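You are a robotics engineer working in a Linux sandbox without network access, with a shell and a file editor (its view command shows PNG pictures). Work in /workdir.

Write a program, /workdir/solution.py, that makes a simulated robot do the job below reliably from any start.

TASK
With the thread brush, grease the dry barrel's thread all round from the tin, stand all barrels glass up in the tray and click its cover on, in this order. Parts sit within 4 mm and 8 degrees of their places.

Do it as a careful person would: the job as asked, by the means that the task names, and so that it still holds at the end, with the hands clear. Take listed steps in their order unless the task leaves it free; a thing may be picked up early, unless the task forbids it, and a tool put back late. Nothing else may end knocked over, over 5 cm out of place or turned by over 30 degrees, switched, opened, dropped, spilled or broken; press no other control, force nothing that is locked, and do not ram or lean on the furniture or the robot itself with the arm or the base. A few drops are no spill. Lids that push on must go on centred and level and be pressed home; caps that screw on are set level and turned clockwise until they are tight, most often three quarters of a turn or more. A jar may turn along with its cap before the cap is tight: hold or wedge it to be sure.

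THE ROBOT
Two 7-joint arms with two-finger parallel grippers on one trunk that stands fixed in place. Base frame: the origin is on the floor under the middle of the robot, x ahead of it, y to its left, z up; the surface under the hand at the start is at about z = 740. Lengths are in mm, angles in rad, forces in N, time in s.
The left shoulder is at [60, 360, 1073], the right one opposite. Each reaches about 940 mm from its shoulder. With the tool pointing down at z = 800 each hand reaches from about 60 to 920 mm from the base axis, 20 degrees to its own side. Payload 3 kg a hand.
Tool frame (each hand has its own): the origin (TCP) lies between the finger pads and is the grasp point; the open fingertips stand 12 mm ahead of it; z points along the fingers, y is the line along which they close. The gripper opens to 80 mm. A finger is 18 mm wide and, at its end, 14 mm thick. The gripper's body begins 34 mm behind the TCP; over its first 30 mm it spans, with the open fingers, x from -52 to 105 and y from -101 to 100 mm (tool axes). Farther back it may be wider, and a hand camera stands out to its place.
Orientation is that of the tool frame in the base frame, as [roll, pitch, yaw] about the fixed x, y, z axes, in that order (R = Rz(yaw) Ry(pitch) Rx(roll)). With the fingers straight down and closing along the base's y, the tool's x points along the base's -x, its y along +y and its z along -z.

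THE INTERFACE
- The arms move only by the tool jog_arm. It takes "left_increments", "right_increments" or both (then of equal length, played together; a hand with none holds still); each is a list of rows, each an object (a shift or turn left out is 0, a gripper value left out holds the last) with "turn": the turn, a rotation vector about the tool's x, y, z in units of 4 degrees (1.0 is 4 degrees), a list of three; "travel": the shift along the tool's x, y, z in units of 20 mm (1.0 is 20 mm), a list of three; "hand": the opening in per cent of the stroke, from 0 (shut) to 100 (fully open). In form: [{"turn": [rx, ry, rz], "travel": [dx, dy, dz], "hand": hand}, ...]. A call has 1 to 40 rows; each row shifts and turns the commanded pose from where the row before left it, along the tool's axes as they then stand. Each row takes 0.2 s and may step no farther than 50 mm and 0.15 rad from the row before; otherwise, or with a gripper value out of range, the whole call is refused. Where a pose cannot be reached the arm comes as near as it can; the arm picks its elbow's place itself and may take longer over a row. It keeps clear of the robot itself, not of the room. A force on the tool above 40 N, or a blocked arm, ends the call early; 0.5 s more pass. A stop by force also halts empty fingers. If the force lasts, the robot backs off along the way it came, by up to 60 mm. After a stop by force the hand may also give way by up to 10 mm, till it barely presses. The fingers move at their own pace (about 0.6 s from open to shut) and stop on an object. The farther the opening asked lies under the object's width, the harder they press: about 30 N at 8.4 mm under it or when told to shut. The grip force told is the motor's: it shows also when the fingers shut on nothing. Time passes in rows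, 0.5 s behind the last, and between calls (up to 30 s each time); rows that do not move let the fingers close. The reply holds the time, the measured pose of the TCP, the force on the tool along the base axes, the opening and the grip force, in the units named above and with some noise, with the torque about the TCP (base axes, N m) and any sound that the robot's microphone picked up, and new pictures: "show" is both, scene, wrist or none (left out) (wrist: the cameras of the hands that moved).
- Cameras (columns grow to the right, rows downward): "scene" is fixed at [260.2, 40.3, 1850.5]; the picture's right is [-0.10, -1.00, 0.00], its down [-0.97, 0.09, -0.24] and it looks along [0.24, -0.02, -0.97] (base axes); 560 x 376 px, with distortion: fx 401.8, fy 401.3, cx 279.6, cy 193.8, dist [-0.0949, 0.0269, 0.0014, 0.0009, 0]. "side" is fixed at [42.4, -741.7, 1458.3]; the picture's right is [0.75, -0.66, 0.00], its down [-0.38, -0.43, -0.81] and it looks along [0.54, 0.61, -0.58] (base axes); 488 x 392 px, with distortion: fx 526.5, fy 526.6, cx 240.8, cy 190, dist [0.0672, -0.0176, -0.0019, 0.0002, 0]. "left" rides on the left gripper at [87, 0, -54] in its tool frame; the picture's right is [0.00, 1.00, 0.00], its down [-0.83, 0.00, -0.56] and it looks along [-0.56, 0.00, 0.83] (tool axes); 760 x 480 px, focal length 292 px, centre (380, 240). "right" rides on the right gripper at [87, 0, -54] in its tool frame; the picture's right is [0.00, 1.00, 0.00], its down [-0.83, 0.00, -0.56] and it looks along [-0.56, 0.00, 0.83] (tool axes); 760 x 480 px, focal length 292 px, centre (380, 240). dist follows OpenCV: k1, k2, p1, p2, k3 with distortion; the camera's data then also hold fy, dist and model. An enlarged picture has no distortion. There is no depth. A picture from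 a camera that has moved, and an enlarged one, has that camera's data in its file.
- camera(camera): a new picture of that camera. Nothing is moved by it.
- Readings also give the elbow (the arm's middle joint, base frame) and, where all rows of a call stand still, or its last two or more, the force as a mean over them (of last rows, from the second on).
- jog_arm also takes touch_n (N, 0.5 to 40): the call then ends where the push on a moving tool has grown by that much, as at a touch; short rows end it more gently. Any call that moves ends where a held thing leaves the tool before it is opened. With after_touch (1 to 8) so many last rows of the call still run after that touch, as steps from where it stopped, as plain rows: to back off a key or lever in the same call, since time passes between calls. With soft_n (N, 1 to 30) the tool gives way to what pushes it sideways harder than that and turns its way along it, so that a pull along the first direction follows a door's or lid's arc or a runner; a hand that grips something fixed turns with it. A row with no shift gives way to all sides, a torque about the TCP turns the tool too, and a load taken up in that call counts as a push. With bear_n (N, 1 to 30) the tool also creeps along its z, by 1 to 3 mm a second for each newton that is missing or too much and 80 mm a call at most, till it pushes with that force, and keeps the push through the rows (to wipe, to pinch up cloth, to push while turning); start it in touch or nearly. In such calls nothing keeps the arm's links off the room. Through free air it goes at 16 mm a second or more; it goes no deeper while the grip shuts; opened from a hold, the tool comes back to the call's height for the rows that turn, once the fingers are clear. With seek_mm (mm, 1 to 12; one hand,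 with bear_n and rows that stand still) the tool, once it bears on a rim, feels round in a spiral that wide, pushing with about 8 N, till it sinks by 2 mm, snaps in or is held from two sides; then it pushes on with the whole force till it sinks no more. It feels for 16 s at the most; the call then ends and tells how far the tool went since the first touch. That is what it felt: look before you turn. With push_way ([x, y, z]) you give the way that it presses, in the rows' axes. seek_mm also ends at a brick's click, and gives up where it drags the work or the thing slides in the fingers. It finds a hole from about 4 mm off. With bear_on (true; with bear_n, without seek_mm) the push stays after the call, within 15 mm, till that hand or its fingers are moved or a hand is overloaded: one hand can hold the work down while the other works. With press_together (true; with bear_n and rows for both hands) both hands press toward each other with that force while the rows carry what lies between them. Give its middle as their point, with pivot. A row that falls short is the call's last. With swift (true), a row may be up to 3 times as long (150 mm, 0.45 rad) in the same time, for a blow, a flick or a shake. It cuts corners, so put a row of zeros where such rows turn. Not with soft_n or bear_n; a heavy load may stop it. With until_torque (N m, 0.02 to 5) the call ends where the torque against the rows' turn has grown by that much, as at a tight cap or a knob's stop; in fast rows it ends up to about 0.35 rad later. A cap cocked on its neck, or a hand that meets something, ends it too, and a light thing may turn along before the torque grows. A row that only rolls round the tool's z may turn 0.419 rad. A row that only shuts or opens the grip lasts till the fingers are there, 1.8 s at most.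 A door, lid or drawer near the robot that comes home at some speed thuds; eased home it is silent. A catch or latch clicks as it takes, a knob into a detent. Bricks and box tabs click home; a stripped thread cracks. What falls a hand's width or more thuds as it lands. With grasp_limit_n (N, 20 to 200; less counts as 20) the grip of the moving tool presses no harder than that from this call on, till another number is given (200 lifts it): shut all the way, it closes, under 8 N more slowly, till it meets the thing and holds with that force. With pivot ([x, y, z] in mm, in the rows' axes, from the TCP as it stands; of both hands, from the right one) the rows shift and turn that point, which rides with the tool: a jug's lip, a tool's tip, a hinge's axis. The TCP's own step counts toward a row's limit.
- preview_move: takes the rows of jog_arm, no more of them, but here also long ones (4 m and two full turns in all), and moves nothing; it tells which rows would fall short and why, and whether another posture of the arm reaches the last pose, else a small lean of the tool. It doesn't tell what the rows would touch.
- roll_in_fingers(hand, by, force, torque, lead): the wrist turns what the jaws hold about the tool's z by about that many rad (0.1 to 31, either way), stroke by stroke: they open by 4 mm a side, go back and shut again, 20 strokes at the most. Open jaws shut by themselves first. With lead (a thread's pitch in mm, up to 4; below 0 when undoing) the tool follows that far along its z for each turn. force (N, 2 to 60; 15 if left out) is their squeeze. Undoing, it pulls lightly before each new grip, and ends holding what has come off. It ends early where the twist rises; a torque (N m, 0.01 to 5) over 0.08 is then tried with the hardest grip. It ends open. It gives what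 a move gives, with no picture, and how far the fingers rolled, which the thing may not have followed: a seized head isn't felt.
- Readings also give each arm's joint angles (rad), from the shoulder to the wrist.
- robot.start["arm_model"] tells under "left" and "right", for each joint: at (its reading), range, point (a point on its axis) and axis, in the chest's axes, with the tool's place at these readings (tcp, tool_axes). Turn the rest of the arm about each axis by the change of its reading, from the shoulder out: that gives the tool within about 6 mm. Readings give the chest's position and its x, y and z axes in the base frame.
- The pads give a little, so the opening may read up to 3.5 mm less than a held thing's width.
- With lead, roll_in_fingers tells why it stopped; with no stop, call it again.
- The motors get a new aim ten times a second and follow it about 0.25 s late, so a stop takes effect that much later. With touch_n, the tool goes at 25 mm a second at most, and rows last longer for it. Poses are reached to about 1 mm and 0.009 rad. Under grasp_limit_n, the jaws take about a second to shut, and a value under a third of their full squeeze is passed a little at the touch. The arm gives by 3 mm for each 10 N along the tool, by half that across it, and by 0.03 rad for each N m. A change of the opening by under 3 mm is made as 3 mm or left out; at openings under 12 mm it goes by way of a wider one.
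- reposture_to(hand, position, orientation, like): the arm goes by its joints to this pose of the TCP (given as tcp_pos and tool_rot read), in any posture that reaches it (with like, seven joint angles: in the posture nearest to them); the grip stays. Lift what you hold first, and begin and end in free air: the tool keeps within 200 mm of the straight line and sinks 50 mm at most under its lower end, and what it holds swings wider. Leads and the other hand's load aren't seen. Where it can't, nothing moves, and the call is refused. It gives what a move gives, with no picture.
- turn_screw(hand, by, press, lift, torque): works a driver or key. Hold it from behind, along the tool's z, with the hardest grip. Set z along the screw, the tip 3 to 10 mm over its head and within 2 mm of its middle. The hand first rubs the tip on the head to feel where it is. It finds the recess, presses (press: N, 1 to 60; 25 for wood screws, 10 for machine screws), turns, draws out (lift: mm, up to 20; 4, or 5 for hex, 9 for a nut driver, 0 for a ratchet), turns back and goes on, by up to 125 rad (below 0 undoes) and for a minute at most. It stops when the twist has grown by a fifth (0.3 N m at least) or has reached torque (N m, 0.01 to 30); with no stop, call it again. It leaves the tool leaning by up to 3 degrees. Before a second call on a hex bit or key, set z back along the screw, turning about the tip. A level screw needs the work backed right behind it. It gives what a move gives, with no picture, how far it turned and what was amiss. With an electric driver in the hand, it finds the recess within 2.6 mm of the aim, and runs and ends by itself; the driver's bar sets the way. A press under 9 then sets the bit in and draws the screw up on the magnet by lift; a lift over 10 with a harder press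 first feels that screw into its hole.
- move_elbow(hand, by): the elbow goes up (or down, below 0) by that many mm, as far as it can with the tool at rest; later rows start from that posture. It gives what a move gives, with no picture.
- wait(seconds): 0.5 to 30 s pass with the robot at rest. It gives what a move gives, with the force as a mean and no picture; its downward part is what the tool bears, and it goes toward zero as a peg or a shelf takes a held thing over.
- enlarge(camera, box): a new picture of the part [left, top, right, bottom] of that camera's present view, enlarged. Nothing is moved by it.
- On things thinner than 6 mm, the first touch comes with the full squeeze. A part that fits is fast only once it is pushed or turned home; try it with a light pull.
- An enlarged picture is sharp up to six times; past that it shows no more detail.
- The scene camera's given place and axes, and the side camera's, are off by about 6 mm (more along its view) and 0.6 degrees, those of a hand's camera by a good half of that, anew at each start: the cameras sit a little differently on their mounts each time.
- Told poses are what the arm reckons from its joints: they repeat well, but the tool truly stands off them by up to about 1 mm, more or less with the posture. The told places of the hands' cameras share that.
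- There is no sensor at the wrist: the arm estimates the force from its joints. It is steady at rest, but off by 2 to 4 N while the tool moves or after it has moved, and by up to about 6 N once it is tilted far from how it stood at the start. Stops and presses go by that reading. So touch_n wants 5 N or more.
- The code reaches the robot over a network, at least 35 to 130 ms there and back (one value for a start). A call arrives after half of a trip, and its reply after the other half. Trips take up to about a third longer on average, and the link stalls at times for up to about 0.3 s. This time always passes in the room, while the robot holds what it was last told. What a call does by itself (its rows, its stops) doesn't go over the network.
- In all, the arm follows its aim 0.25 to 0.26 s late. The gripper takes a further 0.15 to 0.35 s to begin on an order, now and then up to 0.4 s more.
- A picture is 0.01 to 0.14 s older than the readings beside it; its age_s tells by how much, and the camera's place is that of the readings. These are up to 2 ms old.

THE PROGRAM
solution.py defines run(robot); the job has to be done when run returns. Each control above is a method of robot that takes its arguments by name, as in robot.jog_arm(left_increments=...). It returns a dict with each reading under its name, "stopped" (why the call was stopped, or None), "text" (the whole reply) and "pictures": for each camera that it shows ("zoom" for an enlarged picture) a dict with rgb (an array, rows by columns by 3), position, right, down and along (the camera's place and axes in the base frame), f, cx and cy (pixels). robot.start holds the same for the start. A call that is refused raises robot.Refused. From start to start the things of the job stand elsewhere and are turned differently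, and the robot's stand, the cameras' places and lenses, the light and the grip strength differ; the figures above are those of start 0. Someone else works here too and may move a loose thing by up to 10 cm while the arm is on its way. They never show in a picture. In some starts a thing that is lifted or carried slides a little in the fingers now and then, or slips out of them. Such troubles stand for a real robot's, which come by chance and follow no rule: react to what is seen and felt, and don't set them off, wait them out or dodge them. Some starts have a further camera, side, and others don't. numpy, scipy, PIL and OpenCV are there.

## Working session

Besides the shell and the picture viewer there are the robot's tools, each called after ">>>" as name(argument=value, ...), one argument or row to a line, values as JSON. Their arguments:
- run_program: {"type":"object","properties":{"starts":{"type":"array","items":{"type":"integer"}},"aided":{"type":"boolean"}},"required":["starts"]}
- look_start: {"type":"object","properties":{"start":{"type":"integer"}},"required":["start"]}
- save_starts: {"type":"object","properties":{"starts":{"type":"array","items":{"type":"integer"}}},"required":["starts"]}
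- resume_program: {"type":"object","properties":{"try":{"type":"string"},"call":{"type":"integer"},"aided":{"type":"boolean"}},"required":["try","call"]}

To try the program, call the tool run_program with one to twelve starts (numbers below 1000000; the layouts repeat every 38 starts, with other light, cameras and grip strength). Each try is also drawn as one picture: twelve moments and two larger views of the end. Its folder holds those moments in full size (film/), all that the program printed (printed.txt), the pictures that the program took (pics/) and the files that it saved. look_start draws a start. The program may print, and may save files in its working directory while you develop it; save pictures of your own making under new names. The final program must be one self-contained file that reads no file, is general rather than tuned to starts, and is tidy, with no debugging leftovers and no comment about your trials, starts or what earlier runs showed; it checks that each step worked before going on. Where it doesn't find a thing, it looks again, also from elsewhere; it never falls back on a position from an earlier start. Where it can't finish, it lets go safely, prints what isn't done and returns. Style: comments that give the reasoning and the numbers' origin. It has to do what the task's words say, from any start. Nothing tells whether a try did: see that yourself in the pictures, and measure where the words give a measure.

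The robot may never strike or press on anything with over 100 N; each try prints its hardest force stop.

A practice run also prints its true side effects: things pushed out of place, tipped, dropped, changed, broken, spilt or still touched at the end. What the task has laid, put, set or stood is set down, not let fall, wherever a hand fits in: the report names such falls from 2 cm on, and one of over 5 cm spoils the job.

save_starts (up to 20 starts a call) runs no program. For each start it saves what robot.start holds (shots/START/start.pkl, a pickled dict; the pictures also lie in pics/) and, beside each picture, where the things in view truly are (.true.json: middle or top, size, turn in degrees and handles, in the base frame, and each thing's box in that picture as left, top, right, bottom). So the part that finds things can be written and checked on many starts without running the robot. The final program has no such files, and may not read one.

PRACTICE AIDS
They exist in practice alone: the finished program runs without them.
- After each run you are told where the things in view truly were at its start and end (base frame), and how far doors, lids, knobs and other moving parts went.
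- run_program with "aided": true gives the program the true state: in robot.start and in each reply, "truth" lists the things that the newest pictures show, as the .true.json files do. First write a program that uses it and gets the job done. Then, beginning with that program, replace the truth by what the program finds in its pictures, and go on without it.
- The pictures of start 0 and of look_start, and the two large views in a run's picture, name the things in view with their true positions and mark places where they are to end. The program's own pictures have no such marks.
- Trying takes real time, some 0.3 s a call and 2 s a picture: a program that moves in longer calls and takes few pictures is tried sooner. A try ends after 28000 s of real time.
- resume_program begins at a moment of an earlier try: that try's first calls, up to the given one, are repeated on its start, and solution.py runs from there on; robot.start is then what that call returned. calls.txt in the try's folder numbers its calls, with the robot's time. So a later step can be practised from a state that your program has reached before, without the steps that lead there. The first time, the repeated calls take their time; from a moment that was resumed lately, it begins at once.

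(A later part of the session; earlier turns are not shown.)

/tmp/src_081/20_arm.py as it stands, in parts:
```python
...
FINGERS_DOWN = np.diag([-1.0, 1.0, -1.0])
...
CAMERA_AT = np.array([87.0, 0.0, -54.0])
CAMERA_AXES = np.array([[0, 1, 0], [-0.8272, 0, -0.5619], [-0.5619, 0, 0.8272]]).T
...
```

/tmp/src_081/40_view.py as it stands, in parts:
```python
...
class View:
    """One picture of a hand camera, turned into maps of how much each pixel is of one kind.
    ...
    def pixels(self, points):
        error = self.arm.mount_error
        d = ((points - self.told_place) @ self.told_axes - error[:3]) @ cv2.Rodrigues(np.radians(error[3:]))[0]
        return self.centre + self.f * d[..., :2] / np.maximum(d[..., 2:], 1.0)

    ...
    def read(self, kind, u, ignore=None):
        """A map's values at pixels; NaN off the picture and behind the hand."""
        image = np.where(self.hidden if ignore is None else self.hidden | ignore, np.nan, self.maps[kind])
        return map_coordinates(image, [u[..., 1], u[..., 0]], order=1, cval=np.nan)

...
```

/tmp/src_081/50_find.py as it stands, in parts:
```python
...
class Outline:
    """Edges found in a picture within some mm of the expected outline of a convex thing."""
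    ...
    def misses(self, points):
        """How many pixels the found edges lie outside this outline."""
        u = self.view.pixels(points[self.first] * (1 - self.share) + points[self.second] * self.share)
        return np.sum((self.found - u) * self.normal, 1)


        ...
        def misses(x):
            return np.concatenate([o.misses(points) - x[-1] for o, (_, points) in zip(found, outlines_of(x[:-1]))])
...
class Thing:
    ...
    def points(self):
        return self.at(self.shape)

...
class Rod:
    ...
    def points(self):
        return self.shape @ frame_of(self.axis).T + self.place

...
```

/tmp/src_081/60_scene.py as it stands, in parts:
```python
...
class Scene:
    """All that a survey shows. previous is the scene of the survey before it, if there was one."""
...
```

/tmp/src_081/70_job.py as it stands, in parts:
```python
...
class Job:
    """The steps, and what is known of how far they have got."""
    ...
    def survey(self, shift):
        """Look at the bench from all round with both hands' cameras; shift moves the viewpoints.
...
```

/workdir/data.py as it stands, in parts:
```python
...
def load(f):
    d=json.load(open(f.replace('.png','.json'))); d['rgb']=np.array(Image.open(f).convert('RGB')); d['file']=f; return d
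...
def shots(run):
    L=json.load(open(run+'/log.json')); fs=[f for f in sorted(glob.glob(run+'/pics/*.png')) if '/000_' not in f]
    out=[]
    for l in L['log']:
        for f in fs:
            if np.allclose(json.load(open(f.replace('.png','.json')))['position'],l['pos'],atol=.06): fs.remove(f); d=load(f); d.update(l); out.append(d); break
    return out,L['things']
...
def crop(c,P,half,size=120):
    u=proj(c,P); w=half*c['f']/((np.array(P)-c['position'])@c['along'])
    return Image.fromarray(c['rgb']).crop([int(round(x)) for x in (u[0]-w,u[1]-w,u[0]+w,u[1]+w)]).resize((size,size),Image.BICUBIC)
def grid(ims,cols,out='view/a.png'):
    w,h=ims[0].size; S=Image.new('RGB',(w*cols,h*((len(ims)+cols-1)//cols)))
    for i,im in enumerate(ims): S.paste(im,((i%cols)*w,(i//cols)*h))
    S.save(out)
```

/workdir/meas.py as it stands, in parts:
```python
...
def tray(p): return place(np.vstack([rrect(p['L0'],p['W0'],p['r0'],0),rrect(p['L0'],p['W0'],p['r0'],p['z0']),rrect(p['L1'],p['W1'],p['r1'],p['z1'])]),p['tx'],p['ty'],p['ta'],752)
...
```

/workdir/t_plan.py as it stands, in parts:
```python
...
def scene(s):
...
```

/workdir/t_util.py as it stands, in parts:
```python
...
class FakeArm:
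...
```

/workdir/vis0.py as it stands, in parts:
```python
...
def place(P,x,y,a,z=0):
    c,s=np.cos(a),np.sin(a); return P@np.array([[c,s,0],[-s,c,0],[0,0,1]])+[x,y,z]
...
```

```bash
cd /workdir && sed -n 261,501p src/50_find.py; cat t_util.py; cat src/dev_log.py src/dev_c3.py; cat runs/081_start226/printed.txt
```

```text
    points = GRID[labels == 1 + stats[1:, 4].argmax()][:, :2].astype(np.float32)
    middle, size, angle = cv2.minAreaRect(points)
    return Thing(rounded(size[0] + CELL, size[1] + CELL, 0.1, 12), (*middle, BENCH), np.radians(angle))


def ground_under(mat, place):
    return np.where(mat.distance(np.asarray(place) * [1, 1, 0]) < 4, MAT, BENCH)


def footprints(views, mat):
    """Where the ground is covered in every view: things stand there, rather than just hide it."""
    ground = GRID + (ground_under(mat, GRID) + 1)[..., None] * UP
    return np.nan_to_num(np.fmin.reduce([view.sample('thing', ground) for view in views]), nan=0.4)


def search(shape, kind, mat, inside, outside, yaws=np.arange(0, np.pi, 0.07)):
    """Places for a flat thing, the likeliest first: one map high within its outline, the other round it."""
    inside, outside = (image[::2, ::2].astype(np.float32) for image in (inside, outside))
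    half = int(np.linalg.norm(shape[:, :2], axis=1).max() / (2 * CELL)) + 6
    scores = []
    for yaw in yaws:
        kernel = np.zeros((2 * half + 1,) * 2, np.uint8)
        corners = placed(shape, np.zeros(3), yaw)[:, 1::-1] / (2 * CELL) + half
        cv2.fillConvexPoly(kernel, cv2.convexHull(np.round(corners).astype(np.int32)), 1)
        border = cv2.dilate(kernel, np.ones((9, 9))) - cv2.dilate(kernel, np.ones((3, 3)))
        scores.append(cv2.filter2D(inside, -1, kernel / kernel.sum(), borderType=cv2.BORDER_CONSTANT)
                      * cv2.filter2D(outside, -1, border / border.sum(), borderType=cv2.BORDER_CONSTANT))
    scores, spots = np.array(scores), GRID[::2, ::2]
    for _ in range(6):
        k, i, j = np.unravel_index(scores.argmax(), scores.shape)
        if scores[k, i, j] > 0.3:
            yield Thing(shape, spots[i, j] + UP * ground_under(mat, spots[i, j]), yaws[k], kind)
        scores[:, apart(spots, spots[i, j]) < 50] = 0


def tray_places(views, mat):
    dark, thing = (mean(from_above(views, kind, MAT + TRAY_HEIGHT), 0, 0.4) for kind in ('dark', 'thing'))
    return search(TRAY, 'thing', mat, dark, 1 - thing)


def tin_places(views, mat):
    pale = mean(from_above(views, 'pale', MAT + GREASE_LEVEL), 0, 0.4)
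    return search(TIN, 'pale', mat, pale, 1 - pale, [0.0])


def cover_places(views, mat):
    covered = ramp(footprints(views, mat), 0.1, 0.4)
    return search(COVER, 'film', mat, covered * (1 - mean(from_above(views, 'dark', MAT), 0, 0.4)), 1 - covered)


def first_confirmed(candidates, views):
    return next((thing for thing in candidates if thing.refine(views)), None)


def find_barrels(views, mat, taken, count):
    """Up to so many barrels, standing or lying, outside the cells marked as taken; the best first."""
    ground = ground_under(mat, GRID)
    filled = mean([view.sample('thing', GRID + (ground + 14)[..., None] * UP) for view in views])
    open_cells = (cv2.blur(np.nan_to_num(filled).astype(np.float32), (5, 5)) > 0.7) & ~taken
    spots, floor = GRID[open_cells], ground[open_cells]
    coarse = np.all(spots[:, :2] % (2 * CELL) == 0, axis=1)
    places = [spots + (floor + 18)[:, None] * UP]
    axis = [np.tile(UP, (len(spots), 1))]
    for angle in np.arange(16) * np.pi / 8:
        places.append((spots + (floor + BARREL_RADIUS)[:, None] * UP)[coarse])
        axis.append(np.tile(heading(angle), (coarse.sum(), 1)))
    places, axis = np.vstack(places), np.vstack(axis)

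    # What one barrel explains in the pictures is no evidence for another.
    explained = [np.zeros(view.shape, np.uint8) for view in views]
    barrels = []
    while len(places) and len(barrels) < count:
        # Standing is favoured a little, since a lying barrel has 16 headings to match by chance.
        score = barrel_likeness(views, places, axis, explained) * (0.88 + 0.12 * axis[:, 2])
        best = score.argmax()
        if score[best] < 0.55:
            break
        barrel = Barrel(places[best], axis[best])
        if barrel.is_reversed(views):
            barrel.axis = -barrel.axis
        barrel.refine(views)
        barrels.append(barrel)
        for view, mask in zip(views, explained):
            view.paint(mask, barrel.points(), 1.5)
        keep = (score > 0.4) & (apart(places, barrel.place) > 22)
        places, axis = places[keep], axis[keep]
    return barrels


def stray_likeness(views, place, axis, floor):
    """Like barrel_likeness, on the black tray: only a greased thread and an upturned glass stand out there."""
    totals, weights = 0.0, 0.7
    for view in views:
        thread, square, front, across = side_points(view, place, axis, (-11.5, -8, -3, 0.5), (-1.2, -0.5, 0, 0.5, 1.2))
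        border = [*side_points(view, place, axis, (-15.5, 4, 8))[0],
                  *(place + h * axis + s * 14.5 * across for h in (-11, -5.5, 0) for s in (-1, 1))]
        face = [place + 18 * axis + 7.5 * d for d in (front, -front, across, -across)]
        thread, border, face = (np.where(np.array(points)[..., 2] > floor, view.sample(kind, np.array(points)), np.nan)
                                for kind, points in (('yellow', thread), ('yellow', border), ('glass', face)))
        weight = np.array([ramp(square, 0.3, 0.7) * np.mean(~np.isnan(thread), 0),
                           ramp(axis[:, 2], 0.9, 1) * np.mean(~np.isnan(face), 0)])
        totals += weight * [mean(thread, 0, 0.0) - mean(border, 0, 0.3), mean(face, 0, 0.0) / 2]
        weights += weight
    return np.sum(totals / weights, 0)


def find_stray(views, tray, filled):
    """A barrel that has fallen onto the tray, or None: it stands or lies on top, or leans in a pocket."""
    ways = np.array([heading(k * np.pi / 8) for k in range(16)])
    spots = tray.at(lattice(np.arange(-93, 94, 3), np.arange(-48, 49, 3), [TRAY_HEIGHT]))
    tries = [(spots + 18 * UP, UP)] + [(spots + BARREL_RADIUS * UP, way) for way in ways]
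    tries += [(tray.at(POCKETS[~filled]) + 26.5 * UP + 7 * way, way * np.sin(tilt) + UP * np.cos(tilt))
              for way in ways for tilt in (0.5, 0.8, 1.1, 2.1, 2.4)]
    places, axis = np.vstack([p for p, _ in tries]), np.vstack([np.tile(a, (len(p), 1)) for p, a in tries])
    best = stray_likeness(views, places, axis, spots[0, 2]).argmax()
    places = places[best] + lattice(np.arange(-3, 3.1), np.arange(-3, 3.1), [0])
    scores = stray_likeness(views, places, np.tile(axis[best], (len(places), 1)), spots[0, 2])
    # One that leans is taken by its upper end. Which way one lies can't be told, so its thread is taken.
    grips = np.sign(axis[best, 2]) * np.array([10, 4]) if axis[best, 2] else (-5, 1)
    return Barrel(places[scores.argmax()], axis[best], grips) if scores.max() > 0.25 else None


def glass_in_pockets(views, tray):
    """For each pocket, how much of a glass shows where a seated barrel's top would be."""
    face = np.vstack([ring(3, BARREL_HEIGHT, 6), ring(7, BARREL_HEIGHT, 12)])
    seen = np.array([mean(view.sample('glass', tray.at(POCKETS)[:, None] + face), 1) for view in views])
    return np.ma.median(np.ma.masked_invalid(seen), 0).filled(0)


def calibrate(arm, views, things):
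    """Find how this hand's camera sits on its mount from how things shift between its views.

    The slack is what the robot's description gives: a good 3 mm and 0.3 degrees."""
    def outlines_of(x):
        arm.mount_error = x[:6]
        shapes = [thing.varied(change).points() for thing, change in zip(things, x[6:].reshape(-1, 3))]
        return [(view, points) for view in views if view.arm is arm for points in shapes]
    slack = np.r_[3, 3, 5, 0.4, 0.4, 0.4, np.tile([4, 4, 0.05], len(things))]
    x, _ = fit(outlines_of, np.r_[arm.mount_error, np.zeros(3 * len(things))], slack, reaches=(9, 6, 3, 1.5))
    arm.mount_error = x[:6]


class Backdrop:
    """The leaflet and whatever else stands behind the mat.

    The leaflet leans back by 27 degrees; 25 are allowed for."""
    LEAN = 0.44

    def __init__(self, views, mat, others):
        behind = (GRID[..., 0] > mat.place[0]) & (mat.distance(GRID) > 0)
        for thing in others:
            behind &= thing.distance(GRID) > 15
        solid = ((footprints(views, mat) > 0.5) & behind).astype(np.uint8)
        # Whatever is no wider than a barrel does not belong to it.
        solid = np.maximum.accumulate(cv2.morphologyEx(solid, cv2.MORPH_OPEN, np.ones((7, 23))), 0)
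        self.gaps = cv2.distanceTransform(1 - solid, cv2.DIST_L2, 5).clip(0, 500) * CELL - 3

    def distance(self, points):
        foot = points[..., :2] - np.maximum(points[..., 2:] - BENCH, 0) * [np.tan(self.LEAN), 0]
        index = np.moveaxis((foot - GRID[0, 0, :2]) / CELL, -1, 0)
        return map_coordinates(self.gaps, index, order=1, mode='nearest') * np.cos(self.LEAN)


def brush_match(views, lines, parts):
    """0 to 1: how well the brush's colours stand out along lines, each two points with the tip last."""
    back, tip = lines[..., :1, :], lines[..., 1:, :]
    way, scores = unit(tip - back), []
    for kind, first, last in parts:
        behind, across, _ = lattice(np.arange(first - 6, last + 6, 2) + 0.5, np.arange(-7.5, 8), [0]).T
        inside = (behind > first) & (behind < last) & (np.abs(across) < 4)
        for view in views:
            flat = unit(np.cross(way, tip - view.told_place))
            seen = view.sample(kind, tip - behind[:, None] * way + across[:, None] * flat)
            scores.append(mean(seen[..., inside], -1) - mean(seen[..., ~inside], -1))
    return np.nansum(scores, 0) / np.maximum(np.sum(~np.isnan(scores), 0), len(parts))


def brush_frame(line):
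    """Rows: along the brush, sideways and upward."""
    way = unit(line[1] - line[0])
    side = unit(np.cross(way, UP))
    return np.array([way, side, np.cross(side, way)])


def fit_brush(views, lines, parts, slack):
    """The best of the lines, adjusted till it fits the pictures; None if it doesn't.

    slack is how far each of the two points may plausibly move along the brush, sideways and upward."""
    line, slack = lines[brush_match(views, lines, parts).argmax()], np.ravel(slack)
    moves = np.eye(6)[slack > 0].reshape(-1, 2, 3) @ brush_frame(line)

    def cost(x):
        return 0.03 * np.sum((x / slack[slack > 0]) ** 2) - brush_match(views, line + np.tensordot(x, moves, 1), parts)
    simplex = 2 * np.eye(len(moves) + 1, len(moves), -1)
    options = {'initial_simplex': simplex, 'xatol': 0.1, 'fatol': 0.01}
    best = minimize(cost, simplex[0], method='Nelder-Mead', options=options)
    return line + np.tensordot(best.x, moves, 1) if -best.fun > 0.3 else None


class Brush(Rod):
    """Its axis points to the tuft. The grips keep the fingers off the posts of the rest."""

    def __init__(self, place, axis):
        super().__init__(BRUSH, place, axis, (-15, 5, -35, 25, -78, 71, -88, 80))
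        self.yaw, self.ends = np.arctan2(axis[1], axis[0]), self.at([-BRUSH_HALF, BRUSH_HALF])

    @staticmethod
    def fitted(views, lines, slack):
        line = fit_brush(views, lines, (TUFT, RED, WHITE), slack)
        if line is None:
            return None
        way = unit(line[1] - line[0])
        return Brush(line[1] - BRUSH_HALF * way, way)

    def seen_in(self, view):
        """The brush as one view shows it, if it is still about here; heights can't be told, and stay."""
        shifts = lattice(np.arange(-9, 10, 3), np.arange(-6, 7, 3), [0]) @ brush_frame(self.ends)
        return Brush.fitted([view], self.ends + shifts[:, None], [[0, 30, 0], [30, 30, 0]])


def find_brush(views):
    """The brush, level or propped up on something, or None. The search begins at the red of its handle."""
    lines = []
    for z in np.arange(BENCH + 4, MAT + 45, 6):
        red = mean(from_above(views, 'red', z), 0, 0.0)
        count, labels, stats, _ = cv2.connectedComponentsWithStats((red > 0.25).astype(np.uint8))
        for k in np.flatnonzero(stats[1:, 4] > 30) + 1:
            spots, weights = GRID[labels == k], red[labels == k]
            spread, ways = np.linalg.eigh(np.cov(spots[:, :2].T, aweights=weights))
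            width, length = np.sqrt(12 * spread)
            if 35 < length < 75 and width < 20:  # the band is 57 mm by 9
                middle, half = np.average(spots, 0, weights) + z * UP, (RED[1] + RED[2]) / 2
                lines += [middle + np.outer([half - 2 * BRUSH_HALF, half], unit([*(sign * ways[:, 1]), slope]))
                          for sign in (-1, 1) for slope in np.arange(-0.4, 0.41, 0.1)]
    return Brush.fitted(views, np.array(lines), [[0, 30, 30], [30, 30, 30]]) if lines else None


def find_held_brush(views, line):
    """Where a held brush truly runs, as its points at the grip and at the tip; None if it is not seen."""
    shifts = lattice(np.arange(-15, 16, 5), np.arange(-6, 7, 3), np.arange(-60, 61, 2.5)) @ brush_frame(line)
    return fit_brush(views, line + shifts[:, None] * [[0], [1]], (TUFT, RED), [[0, 0, 5], [30, 30, 30]])
from data import *
import subprocess,time

exec(open('core.py').read())
class FakeArm:
    def __init__(s,name): s.name=name; s.mount_error=np.zeros(6); s.w=80; s.load=None
    def measured(s): return s.q
    def width(s): return s.w
def views_of(run):
    S,T=shots(run); A={h:FakeArm(h) for h in('left','right')}; V=[]
    for s in S:
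        a=A[s['hand']]; a.q=np.array(s['q']); v=View(s,a); v.tag=s['tag']; v.s=s; V.append(v)
    return V,T,A
def gray(m,sc=1.):
    m=np.nan_to_num(m,nan=.5); im=Image.fromarray((np.clip(m,0,1)*255).astype(np.uint8)[::-1,::-1]).convert('RGB')
    return im.resize((int(im.size[0]*sc),int(im.size[1]*sc)),Image.LANCZOS)
def job_views(run,want):
    S,T=shots(run); V=[]
    for s in S:
        if want(s):
            a=FakeArm(s['hand']); a.q=np.array(s['q']); a.w=s['w']; a.mount_error=np.array(s['mount']); L=s['loads'][s['hand']]
            a.load=L and Load(Thing(COVER,[0,0,0],0,'film' if len(L)==len(COVER) else 'thing'),np.array(L),None,None); v=View(s,a); v.s=s; V.append(v)
    return V

import json,sys,traceback
_run=run
class Spy:
    def __init__(s,robot): s.r=robot; s.start=robot.start; s.Refused=robot.Refused; s.n=0; s.log=[]; s.T=list(robot.start.get('truth',[])); s.t=0
    def __getattr__(s,k):
        f=getattr(s.r,k)
        def g(**a):
            try: r=f(**a)
            except s.Refused as e: print('  REFUSED',k,stack(),e); raise
            s.n+=1; s.t=r.get('t',s.t)
            if k=='jog_arm':
                note=[l for l in r['text'].split('\n') if 'heard' in l or 'out of reach' in l]
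                if note or r['stopped']: print('  #',s.n,stack(),r['stopped'],note)
            if k=='reposture_to': print('   unwind',s.n,a['hand'],stack().split('>')[-1],np.round(a['like'],2).tolist(),r[a['hand']+'_joint angles'],r['stopped'])
            s.last=r
            return r
        return g
def stack(): return '>'.join(f.name for f in traceback.extract_stack() if f.name in Job.__dict__ and f.name!='work')
def looker(_look):
  def look(self,*a):
    v=_look(self,*a); s=self.robot; job=s.job
    s.log.append(dict(tag=stack(),n=s.n,hand=self.name,truth=s.last.get('truth',[]),pos=v.told_place.tolist(),q=v.q.tolist(),w=self.width(),mount=self.mount_error.tolist(),
        qs={a.name:a.measured().tolist() for a in job.arms},loads={a.name:a.load and a.load.points.tolist() for a in job.arms},filled=job.scene and job.scene.filled.tolist()))
    json.dump(dict(log=s.log,things=[]),open('log.json','w'))
    if self.load:
        mid=to_room(v.q,self.load.points).mean(0) ; T=s.last.get('truth',[])
        T=[t for t in T if ('barrel' if isinstance(self.load.thing,Barrel) else 'brush' if self.load.width<10 else 'cover') in t['name']]
        if T:
            t=min(T,key=lambda t:np.linalg.norm(mid-t['centre'])); exp=mid+(UP*-4.33*0 if 0 else 0)
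            if isinstance(self.load.thing,Barrel): P=to_room(v.q,self.load.points); exp=(P[:24].mean(0)+P[48:].mean(0))/2
            print('   held',s.n,t['name'][:9],((t['centre']-exp)@axes(v.q)).round(1),'tilt',t['tilt'])
    return v
  return look
Arm.look=looker(Arm.look); Arm.look_closely=looker(Arm.look_closely)
_init=Job.__init__
def init(self,robot): _init(self,robot); robot.job=self
Job.__init__=init
_ff=Job.first_feasible
def ff(self,plans):
    plans=sorted(plans,key=lambda p:p.cost); p=_ff(self,plans); print('plan',self.robot.n,'t',round(self.robot.t),stack().split('>')[0],[i for i,x in enumerate(plans) if x is p][0],p.arm.name,round(p.cost,1),p.take[:5].round(1).tolist(),p.put[:5].round(1).tolist()); return p
Job.first_feasible=ff
_lower=Job.lower
def lower(self,arm,q): h=_lower(self,arm,q); print('   lower',round(h,1),arm.reading('wrist_force')); return h
Job.lower=lower
_go=Arm.go
def go(self,*a,**k):
    ok=_go(self,*a,**k); e=self.measured()-(a[-1] if a else self.q)
    with open('drift.txt','a') as f: print(self.robot.n,self.name[0],stack().split('>')[-1],e[:3].round(1),(e[3:]*1000).round(),self.reading('wrist_force'),self.width(),self.reading('joint angles').round(2).tolist(),self.reading('elbow').round().tolist(),self.q[:5].round(1).tolist(),file=f)
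    return ok
Arm.go=go
def run(robot):
    import contextlib
    with open('out.txt','w',buffering=1) as f, contextlib.redirect_stdout(f): _run(Spy(robot))
_mb=Job.measure_brush
def mb(self): c=_mb(self); print('   cream',c); return c
Job.measure_brush=mb
_tc=thinnest_coats
def thinnest_coats(*a): c=_tc(*a); print('   coat',c); return c

_init0=Job.__init__
def init0(self,robot):
    _init0(self,robot); self.greased=True
Job.__init__=init0
Starting over from a fresh look: the right arm did not get there (stopped in row 5 (right hand): the held thing left the tool; the commanded pose is now the measured one)
Starting over from a fresh look: the left arm did not get there (stopped in row 9 (left hand): the held thing left the tool; the commanded pose is now the measured one)
Starting over from a fresh look: a barrel is not where it was
Starting over from a fresh look: the left arm did not get there (stopped in row 10 (left hand): the held thing left the tool; the commanded pose is now the measured one)
Starting over from a fresh look: the left arm did not get there (stopped in row 11 (left hand): the held thing left the tool; the commanded pose is now the measured one)
Starting over from a fresh look: the left arm did not get there (stopped in row 3 (left hand): the held thing left the tool; the commanded pose is now the measured one)
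Starting over from a fresh look: the right arm did not get there (stopped in row 5 (right hand): the held thing left the tool; the commanded pose is now the measured one)
Starting over from a fresh look: the right arm did not get there (stopped in row 5 (right hand): the held thing left the tool; the commanded pose is now the measured one)
Starting over from a fresh look: the left arm did not get there (stopped in row 10 (left hand): the held thing left the tool; the commanded pose is now the measured one)
Starting over from a fresh look: the left arm did not get there (stopped in row 10 (left hand): the held thing left the tool; the commanded pose is now the measured one)
Starting over from a fresh look: the right arm did not get there (stopped in row 5 (right hand): the held thing left the tool; the commanded pose is now the measured one)
Starting over from a fresh look: the left arm did not get there (stopped in row 7 (left hand): the held thing left the tool; the commanded pose is now the measured one)
Starting over from a fresh look: no way to reach it
Starting over from a fresh look: no way to reach it
Starting over from a fresh look: the tray is not to be seen
Starting over from a fresh look: no way to reach it
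Starting over from a fresh look: no way to reach it
Starting over from a fresh look: the tray is not to be seen
Starting over from a fresh look: no way to reach it
Starting over from a fresh look: no way to reach it
Starting over from a fresh look: no way to reach it
Starting over from a fresh look: no way to reach it
Starting over from a fresh look: the tray is not to be seen
Starting over from a fresh look: the tray is not to be seen
Starting over from a fresh look: no way to reach it
Starting over from a fresh look: no way to reach it
Not done: standing all barrels in the tray, clicking the cover on
```

```bash
cd /workdir && sed -n '872,925p' runs/081_start226/calls.txt | cut -c1-150; cat mk.sh; cat data.py | head -60; cat t_scene.py | head -40
```

```text
872 1844.7 s jog_arm
873 1844.8 s camera
874 1845.6 s jog_arm
875 1847.3 s jog_arm
876 1849.9 s jog_arm
877 1851.7 s jog_arm
878 1853.0 s jog_arm
879 1857.5 s jog_arm
880 1858.8 s jog_arm
881 1858.9 s preview_move
882 1862.6 s jog_arm
883 1862.7 s camera
884 1863.5 s jog_arm
885 1866.7 s jog_arm
886 1868.8 s jog_arm
887 1870.4 s jog_arm
888 1872.1 s jog_arm
889 1873.9 s jog_arm
890 1874.6 s jog_arm
891 1878.2 s jog_arm
892 1879.5 s jog_arm
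893 1882.9 s jog_arm
894 1883.0 s camera
895 1884.8 s jog_arm
896 1884.8 s camera
897 1888.0 s jog_arm
898 1888.0 s camera
899 1891.0 s jog_arm
900 1891.1 s camera
901 1896.5 s jog_arm
902 1899.7 s jog_arm
903 1899.7 s camera
904 1902.9 s jog_arm
905 1903.0 s camera
906 1905.9 s jog_arm
907 1906.0 s camera
908 1911.4 s jog_arm
909 1911.5 s camera
910 1913.2 s jog_arm
911 1926.3 s jog_arm
912 1926.4 s camera
913 1928.0 s jog_arm
914 1928.0 s camera
915 1931.2 s jog_arm
916 1931.3 s camera
917 1934.3 s jog_arm
918 1934.3 s camera
919 1939.7 s jog_arm
920 1941.2 s reposture_to
921 1944.4 s jog_arm
922 1944.4 s camera
923 1947.6 s jog_arm
924 1947.7 s camera
925 1950.7 s jog_arm
#!/bin/bash
# usage: mk.sh [dev file]  -> builds solution.py
cd /workdir
python3 -c "
import glob
open('core.py','w').write('\n\n\n'.join(open(f).read().strip() for f in sorted(glob.glob('src/[0-9]*.py')))+'\n')"
if [ -n "$1" ]; then cat core.py src/$1 > solution.py; else cp core.py solution.py; fi
python3 -m py_compile solution.py
import json,glob,numpy as np
from PIL import Image
np.set_printoptions(suppress=True,precision=2,linewidth=170)
def load(f):
    d=json.load(open(f.replace('.png','.json'))); d['rgb']=np.array(Image.open(f).convert('RGB')); d['file']=f; return d
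def runs(): return sorted(glob.glob('runs/017_start*')+glob.glob('runs/018_start*'))
def shots(run):
    L=json.load(open(run+'/log.json')); fs=[f for f in sorted(glob.glob(run+'/pics/*.png')) if '/000_' not in f]
    out=[]
    for l in L['log']:
        for f in fs:
            if np.allclose(json.load(open(f.replace('.png','.json')))['position'],l['pos'],atol=.06): fs.remove(f); d=load(f); d.update(l); out.append(d); break
    return out,L['things']
def proj(c,P):
    d=np.array(P,float)-c['position']; z=d@c['along']
    return np.stack([c['cx']+c['f']*(d@c['right'])/z, c['cy']+c['f']*(d@c['down'])/z],-1)
def crop(c,P,half,size=120):
    u=proj(c,P); w=half*c['f']/((np.array(P)-c['position'])@c['along'])
    return Image.fromarray(c['rgb']).crop([int(round(x)) for x in (u[0]-w,u[1]-w,u[0]+w,u[1]+w)]).resize((size,size),Image.BICUBIC)
def grid(ims,cols,out='view/a.png'):
    w,h=ims[0].size; S=Image.new('RGB',(w*cols,h*((len(ims)+cols-1)//cols)))
    for i,im in enumerate(ims): S.paste(im,((i%cols)*w,(i//cols)*h))
    S.save(out)
exec(open('t_plan.py').read().split("if __name__")[0])
import pickle,os
for r in runs()[int(sys.argv[1]):int(sys.argv[2])]:
    VV,T,A=views_of(r); V=[v for v in VV if v.tag in('first','survey')]
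    S=Scene(V,list(A.values()),None,None); print(S.work_place(),S.bare[tuple(((S.work_place()-GRID[0,0])[:2]/2).astype(int))].round(),end=' '); pickle.dump(S,open(r+'/scene.pkl','wb')); out=[]; n=len(S.barrels); g=glass_in_pockets(V,S.tray).max()
    while S.barrels:
        b=min(S.barrels,key=lambda b:(not b.dry,not b.staged,not b.upright,b.place[0]))
        P=S.seatings(arms,b)
        if min([99]+[p.cost for p in P])>4 and not(b.staged and b.upright): P+=S.stagings(arms,b)
        if not P: out.append('NONE'+str(b.place)+str(b.axis)+str([(round(c,1),np.degrees(q[3:5]).round()) for a in arms for c,q in S.grips(a,b,np.radians(np.arange(-50,50,10)))])); S.barrels.remove(b); continue
        p=min(P,key=lambda p:p.cost); S.barrels.remove(b); k=[i for i in range(8) if apart(S.seated(i).place,p.result.place)<1]
        if k: S.filled[k[0]]=True; out.append(say(p) if p.cost>2.5 else '.')
        else: p.result.staged=True; S.barrels.append(p.result); out.append(('S' if p.result.upright else 'LAY')+say(p))
        if len(out)>14: break
    P=[p for a in arms for p in S.cover_plans(a)]
    print(r[-2:],n,round(g,2),' '.join(out),'| cover',P and say(min(P,key=lambda p:p.cost)))
```

```bash
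cd /workdir && cat > src/dev_sv.py <<'EOF'

def _run(robot):
    job = Job(robot); job.greased = True
    for shift in (0, 20, -20):
        try:
            job.survey(shift)
            print(shift, 'ok', job.scene.tray.place, job.scene.filled, [(b.place.round(1), b.axis.round(2)) for b in job.scene.barrels])
        except Trouble as e:
            print(shift, e)
EOF
cat src/dev_log.py src/dev_sv.py > src/dev_tmp.py && ./mk.sh dev_tmp.py
```

```text
(no output)
```

>>> resume_program(
  try="081_start226",
  call=910,
  aided=true,
)

```text
start 226: the program ran to its end; ended at 2034 s after 58 calls; force stops 0; side effects: none; picture: runs/082_start226/film.png
truly, at the start (base frame, mm): thread brush middle [420.0, -95.0, 774.0], turned 90.0 degrees; dry barrel middle [472.0, -45.0, 770.0], turned 160.0 degrees; small blister tray middle [566.0, -9.0, 763.0], turned -94.0 degrees; finished barrel middle [374.0, -132.0, 770.0], turned -6.0 degrees; finished barrel middle [457.0, 39.0, 770.0], turned -43.0 degrees; finished barrel middle [673.0, 60.0, 770.0], turned 27.0 degrees; finished barrel middle [681.0, 263.0, 770.0], turned 65.0 degrees; finished barrel middle [386.0, 58.0, 770.0], turned -17.0 degrees; finished barrel middle [432.0, 142.0, 770.0], turned 113.0 degrees; finished barrel middle [676.0, -134.0, 770.0], turned 14.0 degrees; small clear cover middle [586.0, -430.0, 762.0], turned 130.0 degrees; grease tin middle [483.0, -187.0, 762.0], turned -108.0 degrees; lot hole plate middle [575.0, 165.0, 754.0], turned -94.0 degrees; tray leaflet middle [848.0, 44.0, 873.0], turned -91.0 degrees; sealed finger cot pack middle [925.0, -430.0, 775.0], turned -97.0 degrees
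truly, at the end (base frame, mm): thread brush middle [419.0, -95.0, 774.0], turned 91.0 degrees; dry barrel middle [590.0, 10.0, 774.0], turned -39.0 degrees; small blister tray middle [566.0, -9.0, 763.0], turned -94.0 degrees; finished barrel middle [588.0, -34.0, 774.0], turned -45.0 degrees; finished barrel middle [544.0, 14.0, 774.0], turned -94.0 degrees; finished barrel middle [541.0, -32.0, 774.0], turned 37.0 degrees; finished barrel middle [740.0, 144.0, 752.0], turned 170.0 degrees; finished barrel middle [593.0, 58.0, 774.0], turned -31.0 degrees; finished barrel middle [585.0, -78.0, 774.0], turned 89.0 degrees; finished barrel middle [547.0, 58.0, 774.0], turned 5.0 degrees; small clear cover middle [586.0, -430.0, 762.0], turned 130.0 degrees; grease tin middle [484.0, -185.0, 762.0], turned -108.0 degrees
```

```bash
cd /workdir; cat runs/082_start226/out.txt; ls runs/082_start226 runs/082_start226/pics | head -40
```

```text
   unwind 10 left survey [-0.35, -0.58, 0.0, 2.76, 0.0, 1.02, -0.28] [-0.328, -0.593, -0.028, 2.779, -0.024, 0.953, -0.337] None
   unwind 20 right survey [-0.36, -0.59, 0.0, 2.78, 0.0, 0.97, -0.32] [-0.346, -0.592, -0.014, 2.779, -0.009, 0.955, -0.351] None
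0 ok [565.3700649  -10.49978304 752.        ] [ True False  True  True  True  True  True  True] [(array([736., 144., 752.]), array([0.38, 0.92, 0.  ]))]
20 ok [565.80166395 -10.35543479 752.        ] [ True False  True  True  True  True  True  True] [(array([735.8, 147.2, 752. ]), array([0.56, 0.83, 0.  ]))]
   unwind 48 left survey [-0.35, -0.58, 0.0, 2.76, 0.0, 1.02, -0.29] [-0.333, -0.592, -0.026, 2.779, -0.019, 0.953, -0.344] None
   unwind 58 right survey [-0.35, -0.59, 0.0, 2.77, 0.0, 0.98, -0.31] [-0.342, -0.592, -0.017, 2.78, -0.012, 0.951, -0.353] None
-20 ok [566.04464892 -10.47945102 752.        ] [ True False  True  True  True  True  True  True] [(array([740., 144., 752.]), array([0.38, 0.92, 0.  ]))]
runs/082_start226:
calls.txt
drift.txt
film
film.png
log.json
out.txt
pics
printed.txt
solution.py

runs/082_start226/pics:
1001_left.json
1001_left.png
1003_left.json
1003_left.png
1006_right.json
1006_right.png
1008_right.json
1008_right.png
1010_right.json
1010_right.png
1012_right.json
1012_right.png
1015_left.json
1015_left.png
1017_left.json
1017_left.png
1019_left.json
1019_left.png
1021_left.json
1021_left.png
1025_right.json
1025_right.png
1027_right.json
1027_right.png
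1029_right.json
1029_right.png
1031_right.json
1031_right.png
```

```bash
cd /workdir && cat > t22.py <<'EOF'
from t_util import *
import sys
S,_=shots('runs/082_start226')
print(len(S))
t=[t for s in S for t in s['truth'] if 'barrel' in t['name'] and t['centre'][0]>730][0]; print(t)
print([t for s in S for t in s['truth'] if 'leaflet' in t['name']][:1])
ims=[crop(s,[740,144,752],55,200) for s in S[:8]+S[8:16]]
grid(ims,8)
EOF
python3 t22.py
```

```text
24
{'name': 'finished barrel', 'centre': [740.0, 144.0, 752.0], 'size': [24.0, 24.0, 36.0], 'yaw': 170.0, 'tilt': 90, 'foot_top_z': [740.0, 764.0]}
[{'name': 'tray leaflet', 'centre': [848.0, 44.0, 873.0], 'size': [420.0, 193.0, 265.0], 'yaw': -91.0, 'tilt': 0, 'foot_top_z': [740.0, 1005.0]}]
```

View /workdir/view/a.png

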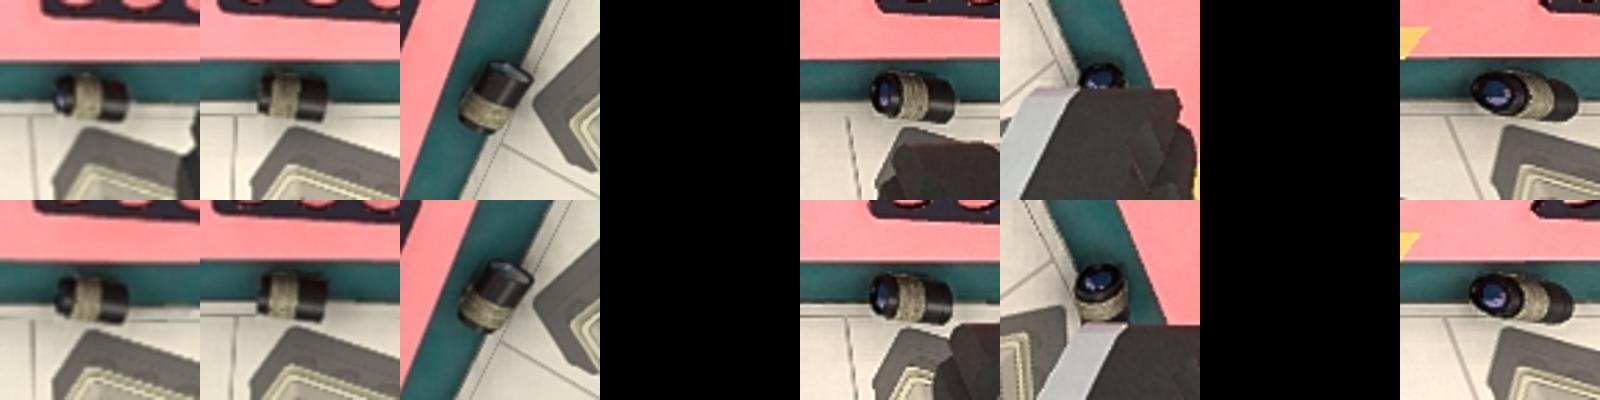

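```bash
cd /workdir && cat >> t_util.py <<'EOF'
def raw_surveys(run):
    """Pictures of each survey in a clean run (8 in a row, the first at height 1060)."""
    fs=sorted([f for f in glob.glob(run+'/pics/*.png') if '/000_' not in f and 'zoom' not in f],key=lambda f:int(f.split('/')[-1].split('_')[0]))
    out=[]; P=[]
    for f in fs:
        d=json.load(open(f.replace('.png','.json'))); R=np.array([d['right'],d['down'],d['along']]).T@CAMERA_AXES.T
        q=np.r_[np.array(d['position'])-R@CAMERA_AT,Rotation.from_matrix(R@FINGERS_DOWN).as_euler('ZYX')*[1,-1,1]]; P.append((f,q))
    for i,(f,q) in enumerate(P):
        if 'left' in f and abs(q[2]-1060)<3 and i+8<=len(P): out.append(P[i:i+8])
    return out
def raw_views(pics,A):
    V=[]
    for f,q in pics:
        a=A['left' if 'left' in f else 'right']; a.q=q; V.append(View(load(f),a))
    return V
EOF
cat > t23.py <<'EOF'
from t_util import *
import sys
A={h:FakeArm(h) for h in('left','right')}; S=None
_fit=fit; last=[]
def fit(*a,**k):
    r=_fit(*a,**k); last.append((len(r[0]),round(float(r[1]),2))); return r
for pics in raw_surveys(sys.argv[1]):
    V=raw_views(pics,A); last.clear()
    try: S=Scene(V,list(A.values()),S); msg=f'{S.tray.place[:2].round(1)} {S.filled.sum()} '+str([(b.place[:2].round(),b.axis[:2].round(2)) for b in S.barrels if not b.upright])
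    except Trouble as e: msg=str(e)
    print(pics[0][0].split('/')[-1][:4],A['left'].mount_error.round(1),A['right'].mount_error.round(1),[c for n,c in last[:3]],[c for n,c in last[3:]][:6],msg,flush=True)
EOF
time python3 t23.py runs/081_start226
```

```text
008_ [ 2.7  0.4 -0.4 -0.2  0.3 -0.2] [-3.  -1.   7.1 -0.4 -0.1  0.2] [] [] [565.4 -10.2] 0 []
064_ [ 2.3  0.1  1.2 -0.3  0.4 -0.5] [-2.7 -1.1  6.7 -0.4 -0.1  0.1] [] [] [565.5 -10. ] 0 []
140_ [ 2.6  0.6  0.1 -0.2  0.4 -0.3] [-2.6 -1.4  7.4 -0.4 -0.2  0.2] [] [] [565.7 -10.4] 0 []
166_ [ 2.2  0.9  0.1 -0.2  0.4 -0.4] [-2.8 -1.3  7.3 -0.4 -0.1  0.2] [] [] [565.5 -10.3] 0 []
313_ [ 2.6  0.5  0.4 -0.2  0.3 -0.3] [-2.8 -1.6  7.7 -0.4 -0.1  0.2] [] [] [565.6  -8.3] 0 []
405_ [ 2.4  0.   0.7 -0.3  0.4 -0.4] [-2.3 -1.3  7.4 -0.4 -0.2  0.3] [] [] [565.7 -10.7] 0 []
473_ [ 2.7  0.6  0.4 -0.2  0.3 -0.3] [-2.5 -1.2  7.2 -0.4 -0.1  0.2] [] [] [565.9  -8.5] 0 []
521_ [ 2.3  0.8  0.5 -0.1  0.4 -0.3] [-2.8 -1.5  7.3 -0.4 -0.1  0.2] [] [] [565.5 -10.4] 0 []
582_ [ 2.6  0.4 -0.4 -0.3  0.3 -0.4] [-2.8 -1.3  6.9 -0.4 -0.1  0.2] [] [] [565.5 -10.2] 0 []
666_ [ 2.5  0.2 -0.3 -0.3  0.4 -0.4] [-2.7 -1.4  6.9 -0.4 -0.1  0.2] [] [] [565.6 -10.4] 0 []
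698_ [ 2.6  0.4  0.5 -0.2  0.4 -0.3] [-3.  -1.7  7.3 -0.4 -0.1  0.1] [] [] [565.2 -10.4] 0 []
876_ [ 2.   0.6  0.9 -0.2  0.4 -0.4] [-2.9 -1.1  7.  -0.4 -0.1  0.1] [] [] [565.3 -10.4] 4 []
957_ [ 1.8  0.2  0.5 -0.3  0.6 -0.7] [-2.6 -2.1  6.2 -0.5 -0.3  0.3] [] [] [565.5 -10.7] 7 [(array([740., 144.]), array([0.38, 0.92]))]
976_ [ 2.2 -0.7  0.6 -0.4  0.5 -0.4] [-1.2 -4.4  5.4 -1.  -0.4  0.1] [] [] [565.7 -10.1] 7 [(array([736., 144.]), array([0.38, 0.92]))]
996_ [ 2.  -0.8  0.1 -0.4  0.5 -0.5] [-2.7 -2.4  7.4 -0.6 -0.1  0.2] [] [] the tray is not to be seen
1015 [ 1.6 -0.3  0.4 -0.4  0.5 -0.5] [-3.3 -2.9  6.9 -0.7 -0.1  0.2] [] [] [565.5 -10.5] 7 [(array([740., 144.]), array([0.38, 0.92]))]
1036 [ 2.1 -0.8  1.3 -0.4  0.5 -0.5] [-1.4 -4.   5.7 -0.9 -0.4  0.2] [] [] [566.1 -10.6] 7 [(array([737., 147.]), array([0.53, 0.85]))]
1054 [ 1.6 -1.5  0.3 -0.5  0.5 -0.4] [-2.5 -3.4  6.8 -0.8 -0.2  0.2] [] [] the tray is not to be seen
1075 [ 2.8 -0.   0.4 -0.3  0.3 -0.3] [-3.  -2.8  6.8 -0.7 -0.1  0.2] [] [] [565.6 -10.5] 7 [(array([736., 144.]), array([0.38, 0.92]))]
1093 [ 1.8 -1.   0.5 -0.5  0.6 -0.6] [-2.  -3.5  6.2 -0.8 -0.3  0.3] [] [] [565.8 -10.6] 7 [(array([740., 144.]), array([0.38, 0.92]))]
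1113 [ 2.2 -0.8  0.3 -0.4  0.5 -0.5] [-1.5 -4.6  6.1 -1.  -0.4  0.2] [] [] [566.1 -10.4] 7 [(array([737., 147.]), array([0.53, 0.85]))]
1133 [ 1.1  0.4  0.5 -0.3  0.7 -0.8] [-1.3 -5.1  5.2 -1.2 -0.4  0. ] [] [] [565.4 -10.2] 7 [(array([740., 144.]), array([0.38, 0.92]))]
1153 [ 1.2 -0.6  1.2 -0.4  0.7 -0.8] [-1.3 -4.5  5.7 -1.  -0.4  0.2] [] [] the tray is not to be seen
1171 [ 2.8  0.4  0.2 -0.3  0.4 -0.4] [-2.1 -4.2  6.7 -0.9 -0.3  0.2] [] [] the tray is not to be seen
1192 [ 1.8 -0.3  0.2 -0.3  0.5 -0.5] [-3.5 -2.9  6.4 -0.7 -0.   0.3] [] [] [565.6 -10.5] 7 [(array([740., 144.]), array([0.38, 0.92]))]
1211 [ 2.6 -0.1  0.8 -0.3  0.4 -0.5] [-0.4 -4.   5.4 -0.9 -0.5  0.1] [] [] [566.  -10.8] 7 [(array([736., 144.]), array([0.38, 0.92]))]
real	4m22.862s
user	5m9.393s
sys	0m1.157s
```

```bash
cd /workdir && cat > t24.py <<'EOF'
exec(open('t_util.py').read())
import sys
A={h:FakeArm(h) for h in('left','right')}; S=None
A['left'].mount_error=np.array([2.4,0.3,.3,-.25,.35,-.35]); A['right'].mount_error=np.array([-2.7,-1.4,7.2,-.4,-.1,.2])
_fit=fit; last=[]
def fit(*a,**k):
    r=_fit(*a,**k); last.append((len(r[0]),round(float(r[1]),2))); return r
R=raw_surveys('runs/081_start226')
for pics in R[10:15]:
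    V=raw_views(pics,A); last.clear()
    try: S=Scene(V,list(A.values()),S); msg='ok'
    except Trouble as e: msg=str(e)
    print(pics[0][0].split('/')[-1][:4],last,msg,flush=True)
ims=[]
for v,(f,q) in zip(V,pics):
    im=load(f)['rgb'].copy(); o=Outline(v,S.tray.points(),'thing',1.5); m=o.misses(S.tray.points())
    k=3; c=v.pixels(S.tray.place); big=cv2.resize(im,None,fx=k,fy=k,interpolation=cv2.INTER_CUBIC)
    hid=cv2.resize(v.hidden,None,fx=k,fy=k); big[hid>0]=big[hid>0]//2+[0,0,100]
    cv2.polylines(big,[cv2.convexHull(np.round((v.pixels(S.tray.points())+.5)*k).astype(np.int32))],True,(255,255,0),1)
    for u,e in zip(o.found,m): cv2.circle(big,tuple(np.round((u+.5)*k).astype(int).tolist()),2,(0,255,0) if abs(e)<1 else (255,0,0),-1)
    print(o.count,o.seen,len(o.found),np.sum(np.abs(m)<1))
    ims.append(Image.fromarray(big).crop([c[0]*k-220,c[1]*k-220,c[0]*k+220,c[1]*k+220]).resize((380,380)))
grid(ims,4)
EOF
time python3 t24.py
```

```text
698_ [(9, 0.96), (9, 0.97), (3, 0.53), (3, 0.74), (3, 0.74), (3, 0.59), (3, 0.73), (3, 0.6), (3, 0.46), (3, 0.56), (3, 0.64), (33, 0.94), (33, 0.94), (3, 0.52), (3, 0.7), (3, 0.68), (3, 0.68), (3, 0.67), (3, 0.6), (3, 0.51), (3, 0.58), (3, 0.66), (3, 0.73), (3, 0.21), (3, 0.7)] ok
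876_ [(9, 0.92), (9, 0.95), (3, 0.52), (3, 0.75), (3, 0.76), (3, 0.63), (3, 0.6), (21, 0.93), (21, 0.96), (3, 0.52), (3, 0.68), (3, 0.7), (3, 0.63), (3, 0.62), (3, 0.67), (3, 0.25), (3, 0.68)] ok
957_ [(9, 0.91), (9, 0.95), (3, 0.51), (3, 0.43), (9, 0.94), (9, 0.98), (3, 0.52), (3, 0.45), (3, 0.63), (3, 0.14), (3, 0.36), (3, 0.23), (3, 0.14), (3, 0.11), (3, 0.32)] ok
976_ [(9, 0.91), (9, 0.92), (3, 0.54), (3, 0.53), (9, 0.96), (9, 0.97), (3, 0.55), (3, 0.53), (3, 0.7), (3, 0.24), (3, 0.51)] ok
996_ [(9, 0.9), (9, 0.91), (3, 0.48), (3, 0.35), (9, 0.95), (9, 0.91), (3, 0.49)] the tray is not to be seen
90 67 60 10
90 73 43 3
90 80 57 9
90 77 14 3
90 70 70 66
90 85 72 70
90 83 80 72
90 57 53 52
real	0m43.743s
user	0m49.608s
sys	0m0.391s
```

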